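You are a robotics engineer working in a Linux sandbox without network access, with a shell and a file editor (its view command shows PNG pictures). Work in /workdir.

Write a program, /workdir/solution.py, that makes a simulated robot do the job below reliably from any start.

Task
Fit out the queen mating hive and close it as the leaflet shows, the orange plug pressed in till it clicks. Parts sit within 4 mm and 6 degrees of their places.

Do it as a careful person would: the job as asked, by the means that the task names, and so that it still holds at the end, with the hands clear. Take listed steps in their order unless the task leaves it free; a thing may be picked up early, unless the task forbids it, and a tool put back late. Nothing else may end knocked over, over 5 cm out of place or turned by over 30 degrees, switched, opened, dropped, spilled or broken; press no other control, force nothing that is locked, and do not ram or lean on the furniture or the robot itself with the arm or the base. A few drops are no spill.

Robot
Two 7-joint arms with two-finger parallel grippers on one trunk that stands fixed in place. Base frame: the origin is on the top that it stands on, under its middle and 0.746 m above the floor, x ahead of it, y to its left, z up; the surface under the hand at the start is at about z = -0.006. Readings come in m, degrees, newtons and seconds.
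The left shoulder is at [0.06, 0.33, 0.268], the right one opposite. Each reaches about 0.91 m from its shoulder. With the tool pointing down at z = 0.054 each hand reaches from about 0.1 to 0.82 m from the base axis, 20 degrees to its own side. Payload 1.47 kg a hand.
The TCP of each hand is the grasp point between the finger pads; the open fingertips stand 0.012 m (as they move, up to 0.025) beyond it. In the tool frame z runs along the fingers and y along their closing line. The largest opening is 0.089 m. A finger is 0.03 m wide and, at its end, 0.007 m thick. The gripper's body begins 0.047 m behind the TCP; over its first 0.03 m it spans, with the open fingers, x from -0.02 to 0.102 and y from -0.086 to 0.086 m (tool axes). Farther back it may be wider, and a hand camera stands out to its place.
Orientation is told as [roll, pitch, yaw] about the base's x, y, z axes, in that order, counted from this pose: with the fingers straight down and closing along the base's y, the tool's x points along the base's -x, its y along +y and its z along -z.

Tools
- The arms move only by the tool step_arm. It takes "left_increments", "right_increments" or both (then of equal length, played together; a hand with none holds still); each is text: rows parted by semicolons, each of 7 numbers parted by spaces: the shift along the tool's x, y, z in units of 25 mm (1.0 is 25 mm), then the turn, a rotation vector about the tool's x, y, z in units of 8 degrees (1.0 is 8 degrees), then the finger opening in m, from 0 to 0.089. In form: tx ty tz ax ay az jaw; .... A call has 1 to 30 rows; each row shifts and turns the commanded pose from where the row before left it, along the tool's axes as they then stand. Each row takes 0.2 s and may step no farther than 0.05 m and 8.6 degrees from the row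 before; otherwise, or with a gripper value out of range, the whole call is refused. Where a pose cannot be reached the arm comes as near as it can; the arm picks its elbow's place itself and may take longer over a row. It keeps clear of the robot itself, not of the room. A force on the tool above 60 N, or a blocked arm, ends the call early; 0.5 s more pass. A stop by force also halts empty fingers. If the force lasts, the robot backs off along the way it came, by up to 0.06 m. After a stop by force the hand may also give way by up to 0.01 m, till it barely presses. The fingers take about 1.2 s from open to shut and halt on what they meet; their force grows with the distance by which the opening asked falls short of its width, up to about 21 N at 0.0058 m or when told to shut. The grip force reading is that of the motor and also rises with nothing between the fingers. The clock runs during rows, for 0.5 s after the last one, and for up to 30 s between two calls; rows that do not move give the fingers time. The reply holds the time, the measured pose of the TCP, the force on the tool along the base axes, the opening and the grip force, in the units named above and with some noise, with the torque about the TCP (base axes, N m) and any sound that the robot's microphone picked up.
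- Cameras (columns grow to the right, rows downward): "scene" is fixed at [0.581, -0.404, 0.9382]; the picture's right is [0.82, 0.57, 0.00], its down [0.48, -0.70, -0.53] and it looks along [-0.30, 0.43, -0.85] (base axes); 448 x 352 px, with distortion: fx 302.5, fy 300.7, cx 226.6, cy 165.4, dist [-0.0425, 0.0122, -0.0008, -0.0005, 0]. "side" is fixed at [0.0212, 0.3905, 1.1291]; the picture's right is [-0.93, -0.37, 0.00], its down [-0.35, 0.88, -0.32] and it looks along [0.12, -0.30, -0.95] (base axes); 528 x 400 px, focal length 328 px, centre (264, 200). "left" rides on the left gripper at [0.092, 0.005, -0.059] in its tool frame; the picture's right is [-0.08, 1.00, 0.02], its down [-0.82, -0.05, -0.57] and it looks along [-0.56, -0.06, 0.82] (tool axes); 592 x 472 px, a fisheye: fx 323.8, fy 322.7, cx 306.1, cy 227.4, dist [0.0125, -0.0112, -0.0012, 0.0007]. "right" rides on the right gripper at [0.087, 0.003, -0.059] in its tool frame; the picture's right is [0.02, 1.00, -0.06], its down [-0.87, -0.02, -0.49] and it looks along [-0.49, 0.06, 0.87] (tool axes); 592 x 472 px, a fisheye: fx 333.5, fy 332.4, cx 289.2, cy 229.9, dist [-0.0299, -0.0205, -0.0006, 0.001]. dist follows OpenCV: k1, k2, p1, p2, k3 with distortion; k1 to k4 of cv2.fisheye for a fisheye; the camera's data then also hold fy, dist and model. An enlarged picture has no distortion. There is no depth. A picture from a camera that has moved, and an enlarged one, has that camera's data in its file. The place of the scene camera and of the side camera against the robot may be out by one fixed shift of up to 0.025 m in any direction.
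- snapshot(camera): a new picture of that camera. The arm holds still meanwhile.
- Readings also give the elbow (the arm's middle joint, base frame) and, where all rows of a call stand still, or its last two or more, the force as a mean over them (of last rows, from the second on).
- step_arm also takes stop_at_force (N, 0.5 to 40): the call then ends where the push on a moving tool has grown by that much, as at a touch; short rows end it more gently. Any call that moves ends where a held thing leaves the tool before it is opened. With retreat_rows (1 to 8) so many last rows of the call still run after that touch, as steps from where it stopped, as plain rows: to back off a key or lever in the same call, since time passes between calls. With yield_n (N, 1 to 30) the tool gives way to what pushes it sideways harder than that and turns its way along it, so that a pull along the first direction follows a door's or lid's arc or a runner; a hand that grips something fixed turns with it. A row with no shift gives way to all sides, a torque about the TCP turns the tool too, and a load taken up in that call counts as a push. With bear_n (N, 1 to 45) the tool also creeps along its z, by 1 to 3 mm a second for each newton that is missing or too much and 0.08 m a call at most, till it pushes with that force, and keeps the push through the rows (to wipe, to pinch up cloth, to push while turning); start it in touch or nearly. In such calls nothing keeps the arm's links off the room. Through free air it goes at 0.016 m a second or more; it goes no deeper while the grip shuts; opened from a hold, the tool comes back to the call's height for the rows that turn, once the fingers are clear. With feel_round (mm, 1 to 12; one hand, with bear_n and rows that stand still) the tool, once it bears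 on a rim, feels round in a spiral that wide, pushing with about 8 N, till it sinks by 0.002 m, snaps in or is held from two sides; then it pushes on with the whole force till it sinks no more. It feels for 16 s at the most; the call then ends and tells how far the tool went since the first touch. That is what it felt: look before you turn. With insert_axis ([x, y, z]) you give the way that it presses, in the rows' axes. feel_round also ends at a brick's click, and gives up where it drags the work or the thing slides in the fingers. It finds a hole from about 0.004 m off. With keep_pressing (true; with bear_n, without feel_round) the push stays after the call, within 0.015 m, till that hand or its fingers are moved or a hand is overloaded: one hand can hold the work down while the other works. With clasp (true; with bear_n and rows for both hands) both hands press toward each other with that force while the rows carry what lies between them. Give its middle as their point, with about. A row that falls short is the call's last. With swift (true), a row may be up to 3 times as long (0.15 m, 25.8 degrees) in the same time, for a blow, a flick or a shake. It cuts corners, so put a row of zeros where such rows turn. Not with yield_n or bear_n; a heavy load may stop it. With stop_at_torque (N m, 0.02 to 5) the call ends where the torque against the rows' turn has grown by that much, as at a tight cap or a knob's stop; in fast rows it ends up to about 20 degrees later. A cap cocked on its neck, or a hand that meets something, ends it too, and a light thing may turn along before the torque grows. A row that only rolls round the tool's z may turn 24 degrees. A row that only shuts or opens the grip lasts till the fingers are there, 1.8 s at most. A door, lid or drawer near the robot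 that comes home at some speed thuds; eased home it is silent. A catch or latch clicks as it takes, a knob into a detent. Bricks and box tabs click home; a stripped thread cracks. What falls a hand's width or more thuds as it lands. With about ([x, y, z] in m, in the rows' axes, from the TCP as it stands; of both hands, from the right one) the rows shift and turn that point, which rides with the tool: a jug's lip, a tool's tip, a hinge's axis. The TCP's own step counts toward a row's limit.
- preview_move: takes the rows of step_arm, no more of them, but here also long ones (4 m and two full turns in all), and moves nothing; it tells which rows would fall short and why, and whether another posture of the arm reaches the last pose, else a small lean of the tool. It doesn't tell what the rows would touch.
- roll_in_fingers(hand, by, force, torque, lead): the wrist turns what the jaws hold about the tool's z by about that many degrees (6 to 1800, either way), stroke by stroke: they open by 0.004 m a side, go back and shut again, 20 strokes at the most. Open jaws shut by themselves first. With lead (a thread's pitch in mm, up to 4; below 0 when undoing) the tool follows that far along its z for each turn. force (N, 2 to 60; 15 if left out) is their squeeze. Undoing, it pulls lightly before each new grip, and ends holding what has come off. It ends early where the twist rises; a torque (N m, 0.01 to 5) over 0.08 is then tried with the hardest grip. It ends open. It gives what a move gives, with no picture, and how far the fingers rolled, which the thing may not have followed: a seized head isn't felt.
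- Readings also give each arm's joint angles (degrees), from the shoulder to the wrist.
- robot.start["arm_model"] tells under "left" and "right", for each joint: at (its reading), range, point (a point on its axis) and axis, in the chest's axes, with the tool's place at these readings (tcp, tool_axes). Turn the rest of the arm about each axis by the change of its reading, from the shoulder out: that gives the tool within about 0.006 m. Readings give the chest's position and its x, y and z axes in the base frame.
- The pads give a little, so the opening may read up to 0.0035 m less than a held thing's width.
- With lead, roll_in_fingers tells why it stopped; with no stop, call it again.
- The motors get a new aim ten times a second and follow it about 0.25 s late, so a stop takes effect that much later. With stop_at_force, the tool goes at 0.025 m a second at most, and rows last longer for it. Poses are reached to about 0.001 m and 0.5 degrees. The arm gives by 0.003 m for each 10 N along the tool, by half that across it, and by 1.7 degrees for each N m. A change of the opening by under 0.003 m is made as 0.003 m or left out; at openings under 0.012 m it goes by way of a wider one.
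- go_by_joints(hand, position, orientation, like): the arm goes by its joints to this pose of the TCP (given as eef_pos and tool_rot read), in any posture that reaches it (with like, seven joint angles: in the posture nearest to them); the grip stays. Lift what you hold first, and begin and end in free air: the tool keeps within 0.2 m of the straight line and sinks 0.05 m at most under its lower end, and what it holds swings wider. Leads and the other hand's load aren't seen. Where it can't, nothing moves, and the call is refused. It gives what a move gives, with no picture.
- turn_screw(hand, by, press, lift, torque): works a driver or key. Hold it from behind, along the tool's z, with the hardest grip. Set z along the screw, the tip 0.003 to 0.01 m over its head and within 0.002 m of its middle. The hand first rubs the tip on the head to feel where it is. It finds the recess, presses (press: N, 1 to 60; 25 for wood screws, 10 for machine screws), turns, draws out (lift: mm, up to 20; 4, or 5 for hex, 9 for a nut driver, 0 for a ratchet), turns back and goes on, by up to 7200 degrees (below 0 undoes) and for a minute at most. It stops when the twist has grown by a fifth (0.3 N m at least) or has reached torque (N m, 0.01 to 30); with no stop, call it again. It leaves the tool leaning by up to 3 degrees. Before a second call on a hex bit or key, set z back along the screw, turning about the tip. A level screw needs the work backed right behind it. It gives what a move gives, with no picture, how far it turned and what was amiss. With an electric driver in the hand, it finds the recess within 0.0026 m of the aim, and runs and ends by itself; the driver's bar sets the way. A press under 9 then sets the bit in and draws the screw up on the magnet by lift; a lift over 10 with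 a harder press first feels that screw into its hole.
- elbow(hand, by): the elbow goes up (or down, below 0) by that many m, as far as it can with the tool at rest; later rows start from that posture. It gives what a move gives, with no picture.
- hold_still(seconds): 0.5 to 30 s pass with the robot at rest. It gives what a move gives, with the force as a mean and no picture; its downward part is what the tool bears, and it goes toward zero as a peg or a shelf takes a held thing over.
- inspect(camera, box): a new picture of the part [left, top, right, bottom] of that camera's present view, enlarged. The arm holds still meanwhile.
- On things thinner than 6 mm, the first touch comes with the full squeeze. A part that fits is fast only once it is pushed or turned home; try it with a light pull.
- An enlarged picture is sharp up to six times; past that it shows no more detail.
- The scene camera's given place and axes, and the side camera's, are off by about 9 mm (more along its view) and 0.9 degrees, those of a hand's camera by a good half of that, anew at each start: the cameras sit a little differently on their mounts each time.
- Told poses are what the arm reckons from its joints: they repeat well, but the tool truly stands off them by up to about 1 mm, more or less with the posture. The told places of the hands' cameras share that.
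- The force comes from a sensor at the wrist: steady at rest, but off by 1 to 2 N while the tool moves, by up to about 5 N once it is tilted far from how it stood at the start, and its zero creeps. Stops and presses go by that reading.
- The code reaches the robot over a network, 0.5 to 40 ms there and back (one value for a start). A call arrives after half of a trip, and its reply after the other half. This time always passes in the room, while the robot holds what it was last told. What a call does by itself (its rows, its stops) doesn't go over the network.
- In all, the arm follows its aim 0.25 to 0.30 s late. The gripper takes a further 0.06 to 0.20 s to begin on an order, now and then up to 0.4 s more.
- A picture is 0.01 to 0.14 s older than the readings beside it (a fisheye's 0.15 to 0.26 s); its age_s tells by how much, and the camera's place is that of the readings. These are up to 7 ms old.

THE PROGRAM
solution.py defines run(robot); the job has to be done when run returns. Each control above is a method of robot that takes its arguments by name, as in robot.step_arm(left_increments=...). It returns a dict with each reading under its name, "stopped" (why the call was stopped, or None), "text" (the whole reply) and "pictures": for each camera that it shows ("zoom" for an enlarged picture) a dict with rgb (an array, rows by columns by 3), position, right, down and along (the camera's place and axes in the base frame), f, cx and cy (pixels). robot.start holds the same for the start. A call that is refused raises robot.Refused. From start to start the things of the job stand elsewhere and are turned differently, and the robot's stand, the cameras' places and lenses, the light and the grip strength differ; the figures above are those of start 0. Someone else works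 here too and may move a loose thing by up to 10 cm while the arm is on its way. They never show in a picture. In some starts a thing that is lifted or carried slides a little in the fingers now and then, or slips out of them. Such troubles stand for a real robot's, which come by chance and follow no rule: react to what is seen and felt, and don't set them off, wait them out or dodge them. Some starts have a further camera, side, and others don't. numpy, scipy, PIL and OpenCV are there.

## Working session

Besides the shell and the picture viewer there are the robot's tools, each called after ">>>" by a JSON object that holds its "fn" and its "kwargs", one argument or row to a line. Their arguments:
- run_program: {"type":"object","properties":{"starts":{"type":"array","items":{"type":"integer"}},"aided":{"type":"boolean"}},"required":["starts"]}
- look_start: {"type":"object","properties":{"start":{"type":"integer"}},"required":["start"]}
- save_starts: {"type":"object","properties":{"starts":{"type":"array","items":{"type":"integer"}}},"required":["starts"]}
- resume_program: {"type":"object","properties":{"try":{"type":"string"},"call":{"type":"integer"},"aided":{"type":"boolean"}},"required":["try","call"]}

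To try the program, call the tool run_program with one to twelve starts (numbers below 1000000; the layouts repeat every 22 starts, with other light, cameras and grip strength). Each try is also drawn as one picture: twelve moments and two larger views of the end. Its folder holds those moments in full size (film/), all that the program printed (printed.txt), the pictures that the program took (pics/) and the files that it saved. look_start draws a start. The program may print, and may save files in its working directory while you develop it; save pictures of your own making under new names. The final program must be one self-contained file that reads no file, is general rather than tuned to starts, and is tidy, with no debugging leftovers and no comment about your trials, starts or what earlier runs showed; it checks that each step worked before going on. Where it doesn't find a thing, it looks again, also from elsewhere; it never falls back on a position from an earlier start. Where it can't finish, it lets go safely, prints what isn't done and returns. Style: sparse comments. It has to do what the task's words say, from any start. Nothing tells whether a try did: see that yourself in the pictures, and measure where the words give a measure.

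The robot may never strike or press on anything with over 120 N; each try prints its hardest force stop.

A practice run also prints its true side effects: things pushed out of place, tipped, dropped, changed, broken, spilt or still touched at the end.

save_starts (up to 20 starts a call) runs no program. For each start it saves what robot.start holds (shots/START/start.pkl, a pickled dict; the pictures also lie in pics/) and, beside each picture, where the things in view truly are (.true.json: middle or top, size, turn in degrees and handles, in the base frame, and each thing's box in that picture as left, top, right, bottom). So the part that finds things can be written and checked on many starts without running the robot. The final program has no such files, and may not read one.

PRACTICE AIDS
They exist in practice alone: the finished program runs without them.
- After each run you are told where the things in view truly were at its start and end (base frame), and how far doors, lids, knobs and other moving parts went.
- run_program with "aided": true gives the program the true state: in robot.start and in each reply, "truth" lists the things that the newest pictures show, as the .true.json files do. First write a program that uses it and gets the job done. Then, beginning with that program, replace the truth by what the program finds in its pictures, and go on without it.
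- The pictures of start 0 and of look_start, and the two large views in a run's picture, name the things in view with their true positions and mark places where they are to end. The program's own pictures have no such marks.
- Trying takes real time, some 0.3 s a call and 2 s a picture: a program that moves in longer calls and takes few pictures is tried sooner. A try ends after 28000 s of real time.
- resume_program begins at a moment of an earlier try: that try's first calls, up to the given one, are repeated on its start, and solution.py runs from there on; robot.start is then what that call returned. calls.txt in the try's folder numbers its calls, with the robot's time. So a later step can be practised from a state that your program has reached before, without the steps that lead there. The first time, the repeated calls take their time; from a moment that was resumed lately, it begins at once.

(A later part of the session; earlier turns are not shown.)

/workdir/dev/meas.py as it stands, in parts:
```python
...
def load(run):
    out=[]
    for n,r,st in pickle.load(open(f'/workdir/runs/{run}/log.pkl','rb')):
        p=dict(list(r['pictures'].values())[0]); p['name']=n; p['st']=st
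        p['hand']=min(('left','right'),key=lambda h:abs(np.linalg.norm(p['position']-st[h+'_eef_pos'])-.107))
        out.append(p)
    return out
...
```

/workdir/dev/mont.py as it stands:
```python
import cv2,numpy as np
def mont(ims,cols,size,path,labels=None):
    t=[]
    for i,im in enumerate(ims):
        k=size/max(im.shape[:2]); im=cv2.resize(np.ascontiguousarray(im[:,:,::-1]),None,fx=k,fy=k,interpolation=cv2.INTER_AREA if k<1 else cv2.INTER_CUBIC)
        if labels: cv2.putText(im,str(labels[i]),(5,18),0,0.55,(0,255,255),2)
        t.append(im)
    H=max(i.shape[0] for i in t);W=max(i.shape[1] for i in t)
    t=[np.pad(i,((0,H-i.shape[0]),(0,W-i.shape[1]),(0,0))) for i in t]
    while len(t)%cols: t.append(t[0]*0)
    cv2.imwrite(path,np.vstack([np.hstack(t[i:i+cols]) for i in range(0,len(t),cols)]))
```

>>> {"fn": "run_program", "kwargs": {
  "starts": [0],
  "aided": true
}}

```text
start 0: the program ran to its end; ended at 105 s after 101 calls; force stops 0; side effects: none; picture: runs/007_start0/film.png
truly, at the start (base frame, m): blue hive box middle [0.348, 0.046, 0.057], turned -175.0 degrees; comb frame middle [0.43, -0.218, 0.058], turned 74.0 degrees; comb frame middle [0.417, -0.265, 0.058], turned 74.0 degrees; comb frame middle [0.404, -0.313, 0.058], turned 74.0 degrees; comb frame middle [0.39, -0.361, 0.058], turned -93.0 degrees; wire queen excluder middle [0.443, -0.173, 0.055], turned -106.0 degrees; white syrup feeder middle [0.021, -0.202, 0.046], turned 87.0 degrees; cork float middle [0.234, -0.27, 0.043], turned 162.0 degrees; cork float middle [0.091, 0.03, 0.043], turned 145.0 degrees; crown board middle [0.204, 0.497, 0.009], turned 151.0 degrees; narrow feeder lid middle [0.301, 0.321, 0.009], turned 116.0 degrees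; hive roof middle [0.518, 0.447, 0.036], turned -120.0 degrees; orange queen cell plug middle [0.394, 0.194, 0.003], turned -93.0 degrees; plug block middle [0.285, 0.185, 0.012], turned -98.0 degrees; frame stand middle [0.417, -0.264, 0.042], turned -106.0 degrees; leaflet middle [0.665, -0.087, 0.131], turned -91.0 degrees
truly, at the end (base frame, m): blue hive box middle [0.348, 0.046, 0.057], turned -174.0 degrees; comb frame middle [0.423, -0.247, 0.085], turned 75.0 degrees; comb frame middle [0.418, -0.263, 0.076], turned 75.0 degrees; comb frame middle [0.414, -0.281, 0.066], turned 75.0 degrees; comb frame middle [0.405, -0.298, 0.06], turned -105.0 degrees; wire queen excluder middle [0.455, -0.116, 0.158], turned -105.0 degrees; white syrup feeder middle [0.021, -0.202, 0.046], turned 87.0 degrees; cork float middle [0.234, -0.27, 0.043], turned 162.0 degrees; cork float middle [0.091, 0.03, 0.043], turned 145.0 degrees; crown board middle [0.204, 0.497, 0.009], turned 151.0 degrees; narrow feeder lid middle [0.301, 0.321, 0.009], turned 116.0 degrees; hive roof middle [0.518, 0.447, 0.036], turned -120.0 degrees; orange queen cell plug middle [0.394, 0.194, 0.003], turned -93.0 degrees; frame stand middle [0.434, -0.191, 0.102], turned -105.0 degrees; leaflet middle [0.665, -0.087, 0.131], turned -91.0 degrees; plug block middle [0.285, 0.185, 0.012], turned -98.0 degrees
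 0.  -0.1  0. ] [-0.3, 0.0, 164.2] [0.4, 0.8, 0.2] [0.02, -0.02, 0.24] 0.0104 20.8 86.1 None []
STOPPED stopped in row 4 (right hand): the held thing left the tool; the commanded pose is now the measured one
raw 0 0 0 0 0 0 0;0 0 0 0 0 0 0;0 0 0 0 0 0  {} [ 0.   0.  -0.1] [0.2, -0.4, 163.7] [-0.2, 0.4, 0.1] [-0.06, -0.03, 0.0] 0.0 17.6 88.9 None []
  go right [ 0.3 -0.1  0.3] [ 44. -29.  -0. 132.  -0.  77.  44.] dq 2.0 e [-0.5  0.3 -0.1] 0.1 t 1.4 None []
excl 270 -60  go left [0.311 0.16  0.348] [  4. -46.  -9. 152.  54.  83.  76.] dq 0.6 e [-0.   0.3 -0. ] 0.2 t 0.8 None []
  go right [ 0.3 -0.1  0.3] [ 44. -29.  -0. 132.  -0.  77.  -1.] dq 1.1 e [-0.1 -0.1 -0.5] 0.2 t 1.6 None []
excl 270 -60  go left [0.311 0.16  0.348] [  4. -46.  -9. 152.  54.  83.  76.] dq 0.6 e [ 0.1  0.3 -0. ] 0.2 t 0.8 None []
  go right [ 0.3 -0.1  0.3] [ 44. -29.  -0. 132.  -0.  77. -46.] dq 0.8 e [ 0.  -0.3 -0.7] 0.1 t 1.7 None []
excl 270 -60  go left [0.311 0.16  0.348] [  4. -46.  -9. 152.  54.  83.  76.] dq 0.6 e [ 0.1  0.3 -0. ] 0.2 t 0.8 None []
  go right [ 0.443 -0.173  0.25 ] [ 24. -11.  -1. 125.  -0.  66.  38.] dq 1.2 e [ 0.2  0.2 -0.5] 0.4 t 2.4 None []
STOPPED stopped in row 3 (right hand): the force on the tool changed by as much as was asked; the commanded pose now lies on the row's line, as far along as the tool got
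clock: 102.5
left_eef_pos: [0.3109, 0.1604, 0.3479]
left_tool_rot: [0.1, -59.9, -90.2]
left_contact_force: [0.0, 0.3, 0.0]
left_wrist_torque: [-0.03, 0.0, 0.01]
left_finger_gap: 0.0889
left_grip_force: 0.0
left_joint angles: [4.4, -45.8, -9.7, 151.7, 53.6, 82.4, 75.7]
left_elbow: [-0.1133, 0.3521, 0.509]
right_eef_pos: [0.4433, -0.1733, 0.1715]
right_tool_rot: [-0.2, -0.1, 163.9]
right_contact_force: [-1.4, -0.5, 1.4]
right_wrist_torque: [0.06, -0.16, 0.01]
right_finger_gap: 0.0
right_grip_force: 17.0
right_joint angles: [21.9, -6.5, 0.2, 133.9, 0.3, 52.5, 38.1]
right_elbow: [0.078, -0.3232, 0.565]
right joints allow a turn about the tool's z of: [140.0, -210.0]
chest position: [0.0, 0.0, 0.268]
chest axes: [[1.0, 0.0, 0.0], [0.0, 1.0, 0.0], [0.0, 0.0, 1.0]]
stopped in row 3 (right hand): the force on the tool changed by as much as was asked; the commanded pose now lies on the row's line, as far along as the tool got
raw 0 0 0 0 0 0 0 {} [0. 0. 0.] [-0.1, -0.1, 163.9] [-1.4, -0.7, 1.3] [0.06, -0.16, 0.01] 0.0 17.1 103.3 None []
raw 0 0 0 0 0 0 0.026 {} [ 1.5 -2.2  1.3] [-0.3, 0.2, 163.6] [0.8, -5.4, 2.8] [0.26, -0.09, -0.08] 0.0247 0.1 104.7 None []
```

```bash
cd /workdir; grep -v '^left_\|^chest\| go ' runs/007_start0/printed.txt | cut -c1-260 | head -52; cd dev; python -c "
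from meas import *
L=load('007_start0');print([(i,p['name']) for i,p in enumerate(L)])
idx=[2,3,5,7,9,10,11,12,13,17,20,21]
mont([L[i]['rgb'] for i in idx],4,460,'../view/c.jpg',idx)
"
```

```text
raw 0 0 0 0 0 0 0.089 {} [0.2 0.  0.1] [-0.2, -0.1, -180.0] [-0.1, 0.4, 0.0] [-0.05, -0.02, 0.0] 0.0889 0.0 8.6 None []
raw 0 0 0 0 0 0 0.089 {} [0. 0. 0.] [-0.2, -0.1, -180.0] [-0.1, 0.4, 0.0] [-0.05, -0.02, 0.0] 0.0889 0.0 9.3 None []
raw 0.01 0 0 0 0 0 0.089 {} [0. 0. 0.] [-0.2, -0.1, -180.0] [-0.1, 0.4, 0.1] [-0.04, -0.01, 0.0] 0.0889 0.1 10.1 None []
raw 0.01 0 0 0 0 0 0.089 {} [0.9 0.8 0. ] [-0.2, -0.1, -180.0] [-0.1, 0.2, -0.1] [-0.01, -0.03, 0.0] 0.0889 0.0 10.8 None []
raw 0.01 0 0 0 0 0 0.089 {} [ 0.4 -0.9 -0.4] [-0.2, -0.1, -180.0] [0.0, 0.1, 0.1] [-0.01, 0.0, 0.0] 0.0889 0.1 11.6 None []
raw 0.01 0 0 0 0 0 0.089 {} [0.  0.  0.1] [-0.2, -0.1, -180.0] [-0.1, 0.2, 0.1] [-0.02, -0.02, 0.0] 0.0889 0.0 12.3 None []
raw -0.01 0 0 0 0 0 0.089 {} [ 0.   0.1 -0.1] [-0.2, -0.1, -180.0] [-0.1, 0.2, 0.0] [-0.03, -0.02, 0.0] 0.0889 0.1 13.1 None []
raw -0.01 0 0 0 0 0 0.089 {} [0. 0. 0.] [-0.2, -0.1, -180.0] [-0.1, 0.1, 0.1] [-0.01, -0.01, 0.0] 0.0889 0.1 13.9 None []
raw -0.01 0 0 0 0 0 0.089 {} [ 0.  -0.1  0. ] [-0.2, -0.1, -180.0] [0.0, 0.1, 0.0] [0.0, 0.0, 0.0] 0.0889 0.1 14.6 None []
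raw -0.01 0 0 0 0 0 0.089 {} [-1.4  0.4  0.2] [-0.2, -0.1, -180.0] [0.1, 0.1, 0.3] [-0.01, 0.02, 0.0] 0.0889 0.0 15.4 None []
raw 0 0.02 0 0 0 0 0.089 {} [ 0.6 -1.2 -0.3] [-0.2, -0.1, -180.0] [-0.1, 0.1, 0.3] [-0.01, -0.01, 0.0] 0.0889 0.0 16.1 None []
raw 0 0.02 0 0 0 0 0.089 {} [0.  0.1 0. ] [-0.2, -0.1, -180.0] [0.0, 0.2, 0.3] [-0.02, -0.01, 0.0] 0.0889 0.1 16.9 None []
raw 0 -0.02 0 0 0 0 0.089 {} [0. 0. 0.] [-0.2, -0.1, -180.0] [0.1, 0.1, 0.2] [0.0, 0.01, 0.01] 0.0889 0.1 17.6 None []
raw 0 -0.02 0 0 0 0 0.089 {} [0. 0. 0.] [-0.2, -0.1, -180.0] [-0.1, 0.1, 0.3] [-0.01, -0.01, 0.01] 0.0889 0.3 18.4 None []
raw 0 -0.02 0 0 0 0 0.089 {} [ 0.   1.7 -0.1] [-0.2, -0.1, -180.0] [-0.1, 0.0, 0.1] [0.01, -0.01, 0.0] 0.0889 0.1 19.1 None []
raw 0 0 0.02 0 0 0 0.089 {} [ 0.  -0.1  0. ] [-0.2, -0.1, -180.0] [0.0, 0.1, 0.0] [0.0, -0.01, 0.0] 0.0889 0.1 19.9 None []
raw 0 0 0.02 0 0 0 0.089 {} [ 0.  -0.1 -1. ] [-0.2, -0.1, -180.0] [-0.1, 0.1, 0.0] [0.0, -0.01, 0.0] 0.0889 0.0 20.7 None []
raw 0 0 -0.02 0 0 0 0.089 {} [0.1 0.1 0.1] [-0.2, -0.1, -180.0] [0.0, 0.0, 0.1] [0.01, -0.01, 0.0] 0.0889 0.1 21.4 None []
raw 0 0 -0.02 0 0 0 0.089 {} [ 0.1 -0.2  1.2] [-0.2, -0.1, -180.0] [0.0, 0.2, 0.1] [-0.02, 0.0, 0.0] 0.0889 0.0 22.2 None []
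raw 0 0 0 0 0 0.03 0.089 {} [ 0.   0.  -0.1] [-0.2, -0.1, -180.0] [0.0, 0.3, 0.0] [-0.03, -0.01, 0.0] 0.0889 0.1 22.9 None []
raw 0 0 0 0 0 0.03 0.089 {} [-0.1  0.  -0.1] [-0.2, -0.1, 179.5] [0.0, 0.0, 0.1] [0.01, 0.0, 0.0] 0.0889 0.0 23.7 None []
raw 0 0 0 0 0 0.03 0.089 {} [0.1 0.  0. ] [-0.2, -0.1, 179.5] [0.0, 0.0, 0.1] [0.01, 0.0, 0.0] 0.0889 0.0 24.4 None []
raw 0 0 0 0 0 -0.03 0.089 {} [0. 0. 0.] [-0.2, -0.1, 179.5] [-0.1, 0.0, 0.0] [0.01, -0.01, 0.0] 0.0889 0.1 25.2 None []
raw 0 0 0 0 0 -0.03 0.089 {} [0. 0. 0.] [-0.2, -0.1, 179.5] [-0.1, -0.1, 0.1] [0.03, -0.01, 0.0] 0.0889 0.1 25.9 None []
raw 0 0 0 0 0 -0.03 0.089 {} [0. 0. 0.] [-0.2, -0.1, -180.0] [-0.1, -0.1, 0.0] [0.02, -0.02, 0.0] 0.0889 0.1 26.7 None []
raw 0 0 1 0 0 0 0.089 {} [ -0.4  -0.1 -25. ] [-0.1, -0.1, -180.0] [-0.2, 0.2, 0.2] [-0.02, -0.04, 0.01] 0.0889 0.0 27.5 None []
raw 0 0 0 0 0 0 0.089 {} [0.1 0.  0.1] [-0.2, -0.1, -180.0] [-0.2, 0.1, 0.3] [-0.01, -0.03, 0.0] 0.0889 0.1 28.2 None []
raw 0 0 -1 0 0 0 0.089 {} [ 0.1  0.4 25.2] [-0.2, 0.0, -180.0] [-0.2, 0.4, -0.1] [-0.04, -0.05, -0.01] 0.0889 0.1 29.0 None []
raw 0 0 0 0 0 0 0.089 {} [ 0.  -0.1 -0.3] [-0.2, -0.1, -180.0] [-0.1, 0.3, -0.3] [-0.04, -0.02, 0.0] 0.0889 0.0 29.7 None []
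raw 0 0 1 0 0 0 0.089 {'stop_at_force': 2} [  0.2  -0.1 -24.8] [-0.1, -0.1, -180.0] [0.1, 0.4, 0.0] [-0.05, 0.0, 0.0] 0.0889 0.1 31.3 None []
raw 0 0 0 0 0 0 0.02 {} [-0.3 -0.2 -0.4] [-0.2, -0.1, -180.0] [0.1, 0.1, 0.1] [-0.01, 0.01, 0.0] 0.02 0.1 33.1 None []
raw 0 0 0 0 0 0 0 {} [ 0.  -0.1 -0.1] [-0.2, 0.1, 164.2] [-0.1, 0.2, 0.1] [-0.04, -0.02, 0.01] 0.0203 20.5 53.5 None []
raw 0 0 0 0 0 0 0 {} [0. 0. 0.] [-0.2, 0.1, 164.2] [-0.1, 0.2, 0.2] [-0.04, -0.01, 0.01] 0.0203 20.8 54.3 None []
raw 0 0 0 0 0 0 0;0 0 0 0 0 0 0;0 0 0 0 0 0  {} [ 0.3  0.3 -0.2] [0.1, 0.0, 163.7] [0.0, 0.5, -0.3] [-0.07, -0.01, 0.0] 0.0203 20.7 56.9 None []
STOPPED stopped in row 4 (right hand): the force on the tool changed by as much as was asked; the commanded pose now lies on the row's line, as far along as the tool got
clock: 74.2
right_eef_pos: [0.4176, -0.2636, 0.1129]
right_tool_rot: [-0.5, -0.1, 164.1]
right_contact_force: [-0.2, 0.3, -0.4]
right_wrist_torque: [-0.03, -0.04, 0.0]
right_finger_gap: 0.0203
right_grip_force: 20.7
right_joint angles: [10.6, -9.6, -0.3, 148.3, 0.6, 41.2, 25.7]
right_elbow: [0.0631, -0.3301, 0.566]
right joints allow a turn about the tool's z of: [150.0, -210.0]
stopped in row 4 (right hand): the force on the tool changed by as much as was asked; the commanded pose now lies on the row's line, as far along as the tool got
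raw 0 0 0 0 0 0 0 {} [-0.2  0.   0.6] [-0.5, 0.0, 164.1] [0.1, 0.3, -0.4] [-0.04, 0.0, 0.0] 0.0203 21.0 75.0 None []
raw 0 0 0 0 0 0 0.036 {} [0. 0. 0.] [-0.5, 0.0, 164.1] [-0.1, 0.2, 0.0] [-0.02, -0.01, 0.0] 0.0356 0.1 76.2 None []
raw 0 0 0 0 0 0 0 {} [-0.1  0.6 -0.1] [-0.3, 0.0, 164.1] [0.4, 0.7, 0.1] [-0.01, -0.05, 0.18] 0.0104 21.6 85.4 None []
raw 0 0 0 0 0 0 0 {} [ 0.  -0.1  0. ] [-0.3, 0.0, 164.2] [0.4, 0.8, 0.2] [0.02, -0.02, 0.24] 0.0104 20.8 86.1 None []
STOPPED stopped in row 4 (right hand): the held thing left the tool; the commanded pose is now the measured one
raw 0 0 0 0 0 0 0;0 0 0 0 0 0 0;0 0 0 0 0 0  {} [ 0.   0.  -0.1] [0.2, -0.4, 163.7] [-0.2, 0.4, 0.1] [-0.06, -0.03, 0.0] 0.0 17.6 88.9 None []
[(0, 'open'), (1, 'g20'), (2, 'grip:left'), (3, 'grip:left'), (4, 'grip:left'), (5, 'grip:left'), (6, 'frameabove'), (7, 'framenear'), (8, 'framegripped'), (9, 'frameheld'), (10, 'frameheld'), (11, 'frame:left'), (12, 'frame:left'), (13, 'frame:left'), (14, 'exclabove'), (15, 'exclnear'), (16, 'exclgripped'), (17, 'exclheld'), (18, 'exclheld'), (19, 'excl:left'), (20, 'excl:left'), (21, 'excl:left')]
```

View /workdir/view/c.jpg

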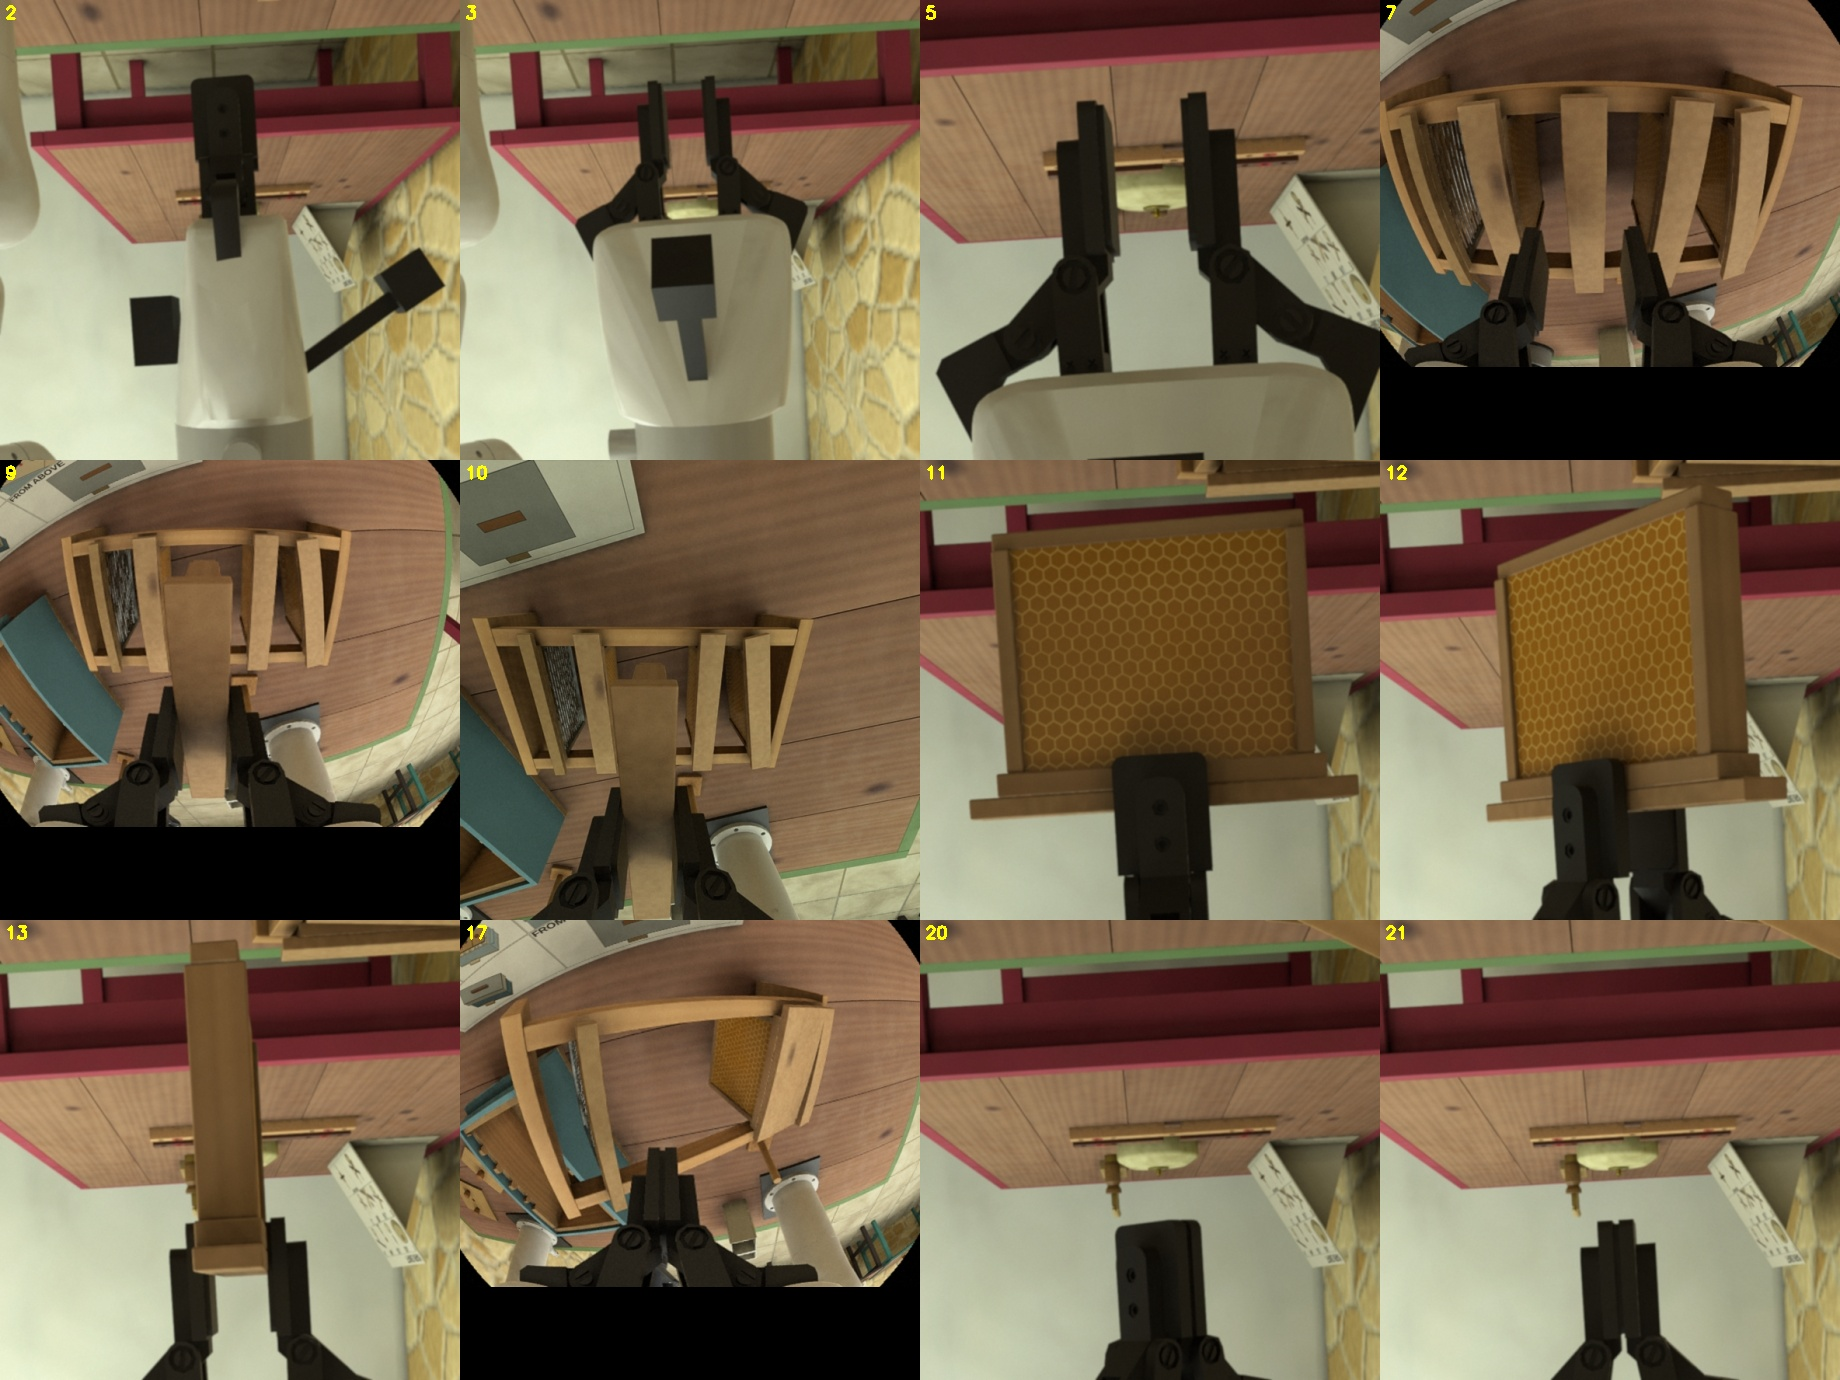

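```bash
cd /workdir/dev; python -c "
from meas import *
L=load('007_start0')
idx=[6,8,14,15,16,18]
mont([L[i]['rgb'] for i in idx],3,560,'../view/c.jpg',idx)
for n,r,st in pickle.load(open('../runs/007_start0/log.pkl','rb')):
    print(n,[(t['name'][:5],t['centre'],t['yaw'],t['tilt']) for t in r['truth'] if t['name'][:4] in('wire','fram')]) if 'excl' in n or 'held' in n else 0
"
```

```text
frameheld [('wire ', [0.443, -0.173, 0.055], -106.0, 0), ('frame', [0.417, -0.264, 0.042], -106.0, 0)]
frameheld [('wire ', [0.443, -0.173, 0.055], -106.0, 0), ('frame', [0.417, -0.264, 0.042], -106.0, 0)]
exclabove [('wire ', [0.442, -0.172, 0.055], -106.0, 0), ('frame', [0.417, -0.264, 0.042], -106.0, 0)]
exclnear [('wire ', [0.442, -0.172, 0.055], -106.0, 0), ('frame', [0.417, -0.264, 0.042], -106.0, 0)]
exclgripped [('wire ', [0.442, -0.173, 0.055], -106.0, 0), ('frame', [0.417, -0.265, 0.042], -106.0, 0)]
exclheld [('wire ', [0.458, -0.119, 0.157], -106.0, 27), ('frame', [0.436, -0.193, 0.102], -106.0, 28)]
exclheld [('wire ', [0.458, -0.119, 0.157], -106.0, 27), ('frame', [0.436, -0.193, 0.102], -106.0, 28)]
excl:left [('wire ', [0.458, -0.119, 0.157], -106.0, 27), ('frame', [0.436, -0.193, 0.102], -106.0, 28)]
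excl:left [('wire ', [0.458, -0.119, 0.157], -106.0, 27), ('frame', [0.436, -0.193, 0.102], -106.0, 28)]
excl:left [('wire ', [0.458, -0.119, 0.157], -106.0, 27), ('frame', [0.436, -0.193, 0.102], -106.0, 28)]
```

View /workdir/view/c.jpg

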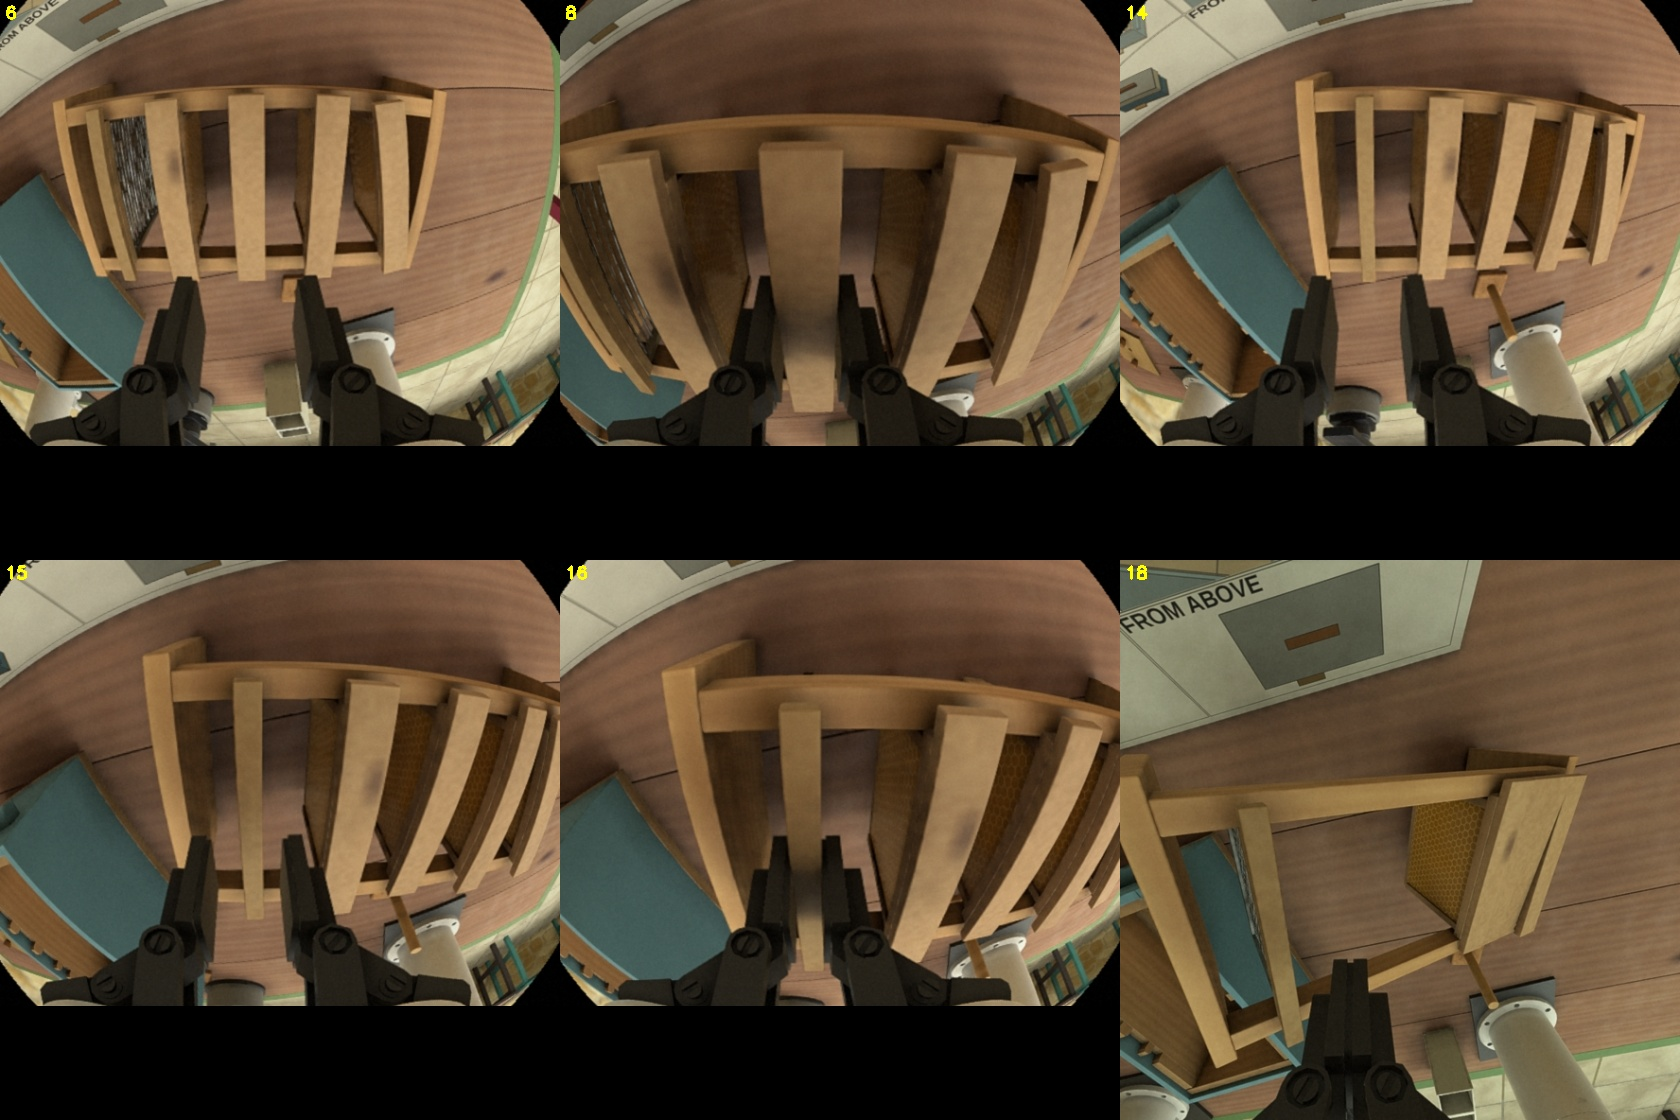

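```bash
cd /workdir; ls; ls dev runs view; cat dev/explib.py
```

```text
dev
pics
runs
shots
solution.py
start0
view
dev:
cal0.pkl
cal0.py
explib.py
m_box.py
m_parts.py
meas.py
mont.py
o1.py
plotlay.py
truth.py

runs:
003_start0
004_start0
005_start0
006_start0
007_start0

view:
a.jpg
a.png
b.jpg
b.png
c.jpg
lay0.png
lay1.png
import pickle, numpy as np
from scipy.spatial.transform import Rotation as Rot
R0=np.diag([-1.,1.,-1.])
def rpy2R(r): return Rot.from_euler('xyz',r,degrees=True).as_matrix()@R0
def R2rpy(R): return Rot.from_matrix(R@R0).as_euler('xyz',degrees=True)
class X:
    def __init__(s,robot):
        s.r=robot; s.st=dict(robot.start); s.n=0
        s.jaw={'left':0.089,'right':0.089}
        s.log=[]
    def upd(s,r):
        s.st.update({k:v for k,v in r.items()}); return r
    def pose(s,h): return np.array(s.st[h+'_eef_pos']),rpy2R(s.st[h+'_tool_rot'])
    def move(s,h,p=None,R=None,jaw=None,step=0.04,**kw):
        p0,Ra=s.pose(h)
        p=p0 if p is None else np.array(p,float); R=Ra if R is None else R
        if jaw is not None: s.jaw[h]=jaw
        rv=Rot.from_matrix(Ra.T@R).as_rotvec()
        n=int(max(1,np.ceil(np.linalg.norm(p-p0)/step),np.ceil(np.degrees(np.linalg.norm(rv))/8)))
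        rows=[];Rc=Ra
        for i in range(n):
            t=Rc.T@(p-p0)/n/0.025; a=np.degrees(rv)/n/8
            rows.append(' '.join('%.5f'%v for v in [*t,*a,s.jaw[h]])); Rc=Rc@Rot.from_rotvec(rv/n).as_matrix()
        for i in range(0,n,30):
            r=s.upd(s.r.step_arm(**{h+'_increments':'; '.join(rows[i:i+30])},**kw))
            if r['stopped']: print('STOPPED',r['stopped']); break
        return r
    def keep(s,name,r):
        s.log.append((name,{k:v for k,v in r.items()},{k:v for k,v in s.st.items() if k not in('pictures','truth')}))
        return r
    def snap(s,name,cam): return s.keep(name,s.r.snapshot(camera=cam))
    def zoom(s,name,cam,box): return s.keep(name,s.r.inspect(camera=cam,box=[int(b) for b in box]))
    def save(s): pickle.dump(s.log,open('log.pkl','wb'))
def proj(c,P):
    P=np.atleast_2d(P)-c['position']; x,y,z=P@c['right'],P@c['down'],P@c['along']
    m=c.get('model')
    if m=='fisheye':
        r=np.hypot(x,y)+1e-12; th=np.arctan2(r,z); k=c['dist']; td=th*(1+k[0]*th**2+k[1]*th**4+k[2]*th**6+k[3]*th**8)
        u,v=x/r*td,y/r*td
    else:
        u,v=x/z,y/z
        if m=='radial':
            k=c['dist'];r2=u*u+v*v;g=1+k[0]*r2+k[1]*r2**2+k[4]*r2**3
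            u,v=u*g+2*k[2]*u*v+k[3]*(r2+2*u*u),v*g+k[2]*(r2+2*v*v)+2*k[3]*u*v
    return np.stack([c['cx']+c['f']*u,c['cy']+c.get('fy',c['f'])*v],1)
def mount(robot,h):
    c=robot.start['pictures'][h]; R=rpy2R(robot.start[h+'_tool_rot']); p=np.array(robot.start[h+'_eef_pos'])
    return R.T@(c['position']-p), R.T@np.stack([c['right'],c['down'],c['along']],1)
def toolR(yaw,pitch=0,roll=0): return rpy2R([roll,pitch,yaw])
def view(x,h,name,P,yaw,pitch,dist,rad,zsafe=0.27,snap=False):
    c,A=mount(x.r,h); R=toolR(yaw,pitch); P=np.array(P,float)
    d=A[:,2]-0.25*A[:,1]; d/=np.linalg.norm(d)
    p=P-R@d*dist-R@c
    p0,Ra=x.pose(h); z=max(zsafe,p[2])
    if p0[2]<zsafe: x.move(h,[p0[0],p0[1],zsafe])
    y0=x.yaw.get(h,0)
    if abs(yaw-y0)>120:
        x.move(h,[(p[0]+p0[0])/2,(p[1]+p0[1])/2,z],toolR((yaw+y0)/2,0))
    x.yaw[h]=yaw
    x.move(h,[p[0],p[1],z],R)
    if z>p[2]: x.move(h,p,R)
    q,Rq=x.pose(h)
    print(name,h,np.round(p,3),'err',np.round(q-p,4),np.round(np.degrees(Rot.from_matrix(Rq.T@R).magnitude()),1),x.st[h+'_joint angles'],x.st[h+'_elbow'],[l for l in x.st['text'].split('\n') if not l.startswith(('left_','right_','chest','clock'))])
    cam=dict(x.r.start['pictures'][h]); W=Rq@A
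    cam.update(position=q+Rq@c,right=W[:,0],down=W[:,1],along=W[:,2])
    if snap: x.snap(name,h)
    u,v=proj(cam,P)[0]; w=rad/np.linalg.norm(P-cam['position'])*cam['f']
    try: x.zoom(name,h,[max(0,u-w),max(0,v-w),min(591,u+w),min(471,v+w)])
    except x.r.Refused as e: print('refused',e)
def rz(a):
    a=np.asarray(a,float); c,s=np.cos(a),np.sin(a); M=np.zeros(a.shape+(3,3)); M[...,0,0]=M[...,1,1]=c; M[...,0,1]=-s; M[...,1,0]=s; M[...,2,2]=1; return M
def ry(a):
    a=np.asarray(a,float); c,s=np.cos(a),np.sin(a); M=np.zeros(a.shape+(3,3)); M[...,0,0]=M[...,2,2]=c; M[...,0,2]=s; M[...,2,0]=-s; M[...,1,1]=1; return M
UP=np.array([0.0525,0,0.293]);FO=np.array([-0.0775,0,0.3425]);HA=np.array([-0.076,0,0.2469])
LIM=np.array([[-175,175],[-116,118],[-175,175],[-3,181],[-175,175],[-95,178],[-175,175.]])
SH={'left':np.array([0.06,0.33,0.268]),'right':np.array([0.06,-0.33,0.268])}
SG={'left':np.array([-1,1,-1,1,-1,1,-1]),'right':np.ones(7)}
def ik(h,p,R,m=3):
    q7=np.radians(np.arange(-174,174.1,0.5))
    R6=R@np.diag([-1.,-1,1])@rz(-q7); W=p-SH[h]-R6@HA
    c=((W**2).sum(1)-UP@UP-FO@FO)/(2*np.linalg.norm(UP)*np.linalg.norm(FO))
    out=[]
    with np.errstate(invalid='ignore'):
        q4=np.arccos(c)+np.arctan2(UP[0],UP[2])-np.arctan2(FO[0],FO[2])
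        v=ry(-q4)@UP+FO; w=np.einsum('nji,nj->ni',R6,W)
        for sg in (1,-1):
            q6=-np.arctan2(w[:,0],w[:,2])+sg*np.arccos(v[:,2]/np.hypot(w[:,0],w[:,2]))
            q5=np.arctan2(0*q6,v[:,0])-np.arctan2(w[:,1],np.cos(q6)*w[:,0]+np.sin(q6)*w[:,2])
            R3=R6@ry(-q6)@rz(-q5)@ry(-q4)
            for s2 in(1,-1):
                out.append(np.stack([np.arctan2(s2*R3[:,1,2],s2*R3[:,0,2]),s2*np.arccos(R3[:,2,2]),np.arctan2(s2*R3[:,2,1],-s2*R3[:,2,0]),q4,q5,q6,q7],1))
    Q=np.degrees(np.vstack(out)); Q=(Q+178.5)%360-178.5
    Q=Q[((Q>LIM[:,0]+m)&(Q<LIM[:,1]-m)).all(1)]
    return Q*SG[h]
def best(h,p,R):
    Q=ik(h,np.array(p),R)
    if not len(Q): return None
    return Q[np.argmin(Q[:,2]**2+0.3*Q[:,4]**2)]
def go(x,h,p,R,q=None):
    q=best(h,p,R) if q is None else q
    if q is None: print('  no ik',np.round(p,3)); return False
    t=x.st['clock']
    try: r=x.upd(x.r.go_by_joints(hand=h,position=[float(v) for v in p],orientation=[float(v) for v in R2rpy(R)],like=[float(v) for v in q]))
    except x.r.Refused as e: print('  refused',np.round(p,3),np.round(q),e); return False
    pp,RR=x.pose(h)
    print('  go',h,np.round(p,3),np.round(q),'dq',np.abs(q-r[h+'_joint angles']).max().round(1),'e',np.round((pp-p)*1000,1),np.round(np.degrees(Rot.from_matrix(RR.T@R).magnitude()),1),'t',round(r['clock']-t,1),r['stopped'],extra(r))
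    return True
def extra(r): return [l for l in r['text'].split('\n') if not l.startswith(('left_','right_','chest','clock')) and 'joints allow' not in l]
def view(x,h,name,P,yaw,pitch,dist,rad,snap=False):
    c,A=mount(x.r,h); R=toolR(yaw,pitch); P=np.array(P,float)
    d=A[:,2]-0.2*A[:,1]; d/=np.linalg.norm(d)
    p=P-R@d*dist-R@c
    print(name,yaw,pitch,end='')
    if not go(x,h,p,R): return
    q,Rq=x.pose(h)
    cam=dict(x.r.start['pictures'][h]); W=Rq@A
    cam.update(position=q+Rq@c,right=W[:,0],down=W[:,1],along=W[:,2])
    if snap: x.snap(name+':'+h,h)
    u,v=proj(cam,P)[0]; w=rad/np.linalg.norm(P-cam['position'])*cam['f']
    try: x.zoom(name+':'+h,h,[max(0,u-w),max(0,v-w),min(591,u+w),min(471,v+w)])
    except x.r.Refused as e: print('refused',e)
```

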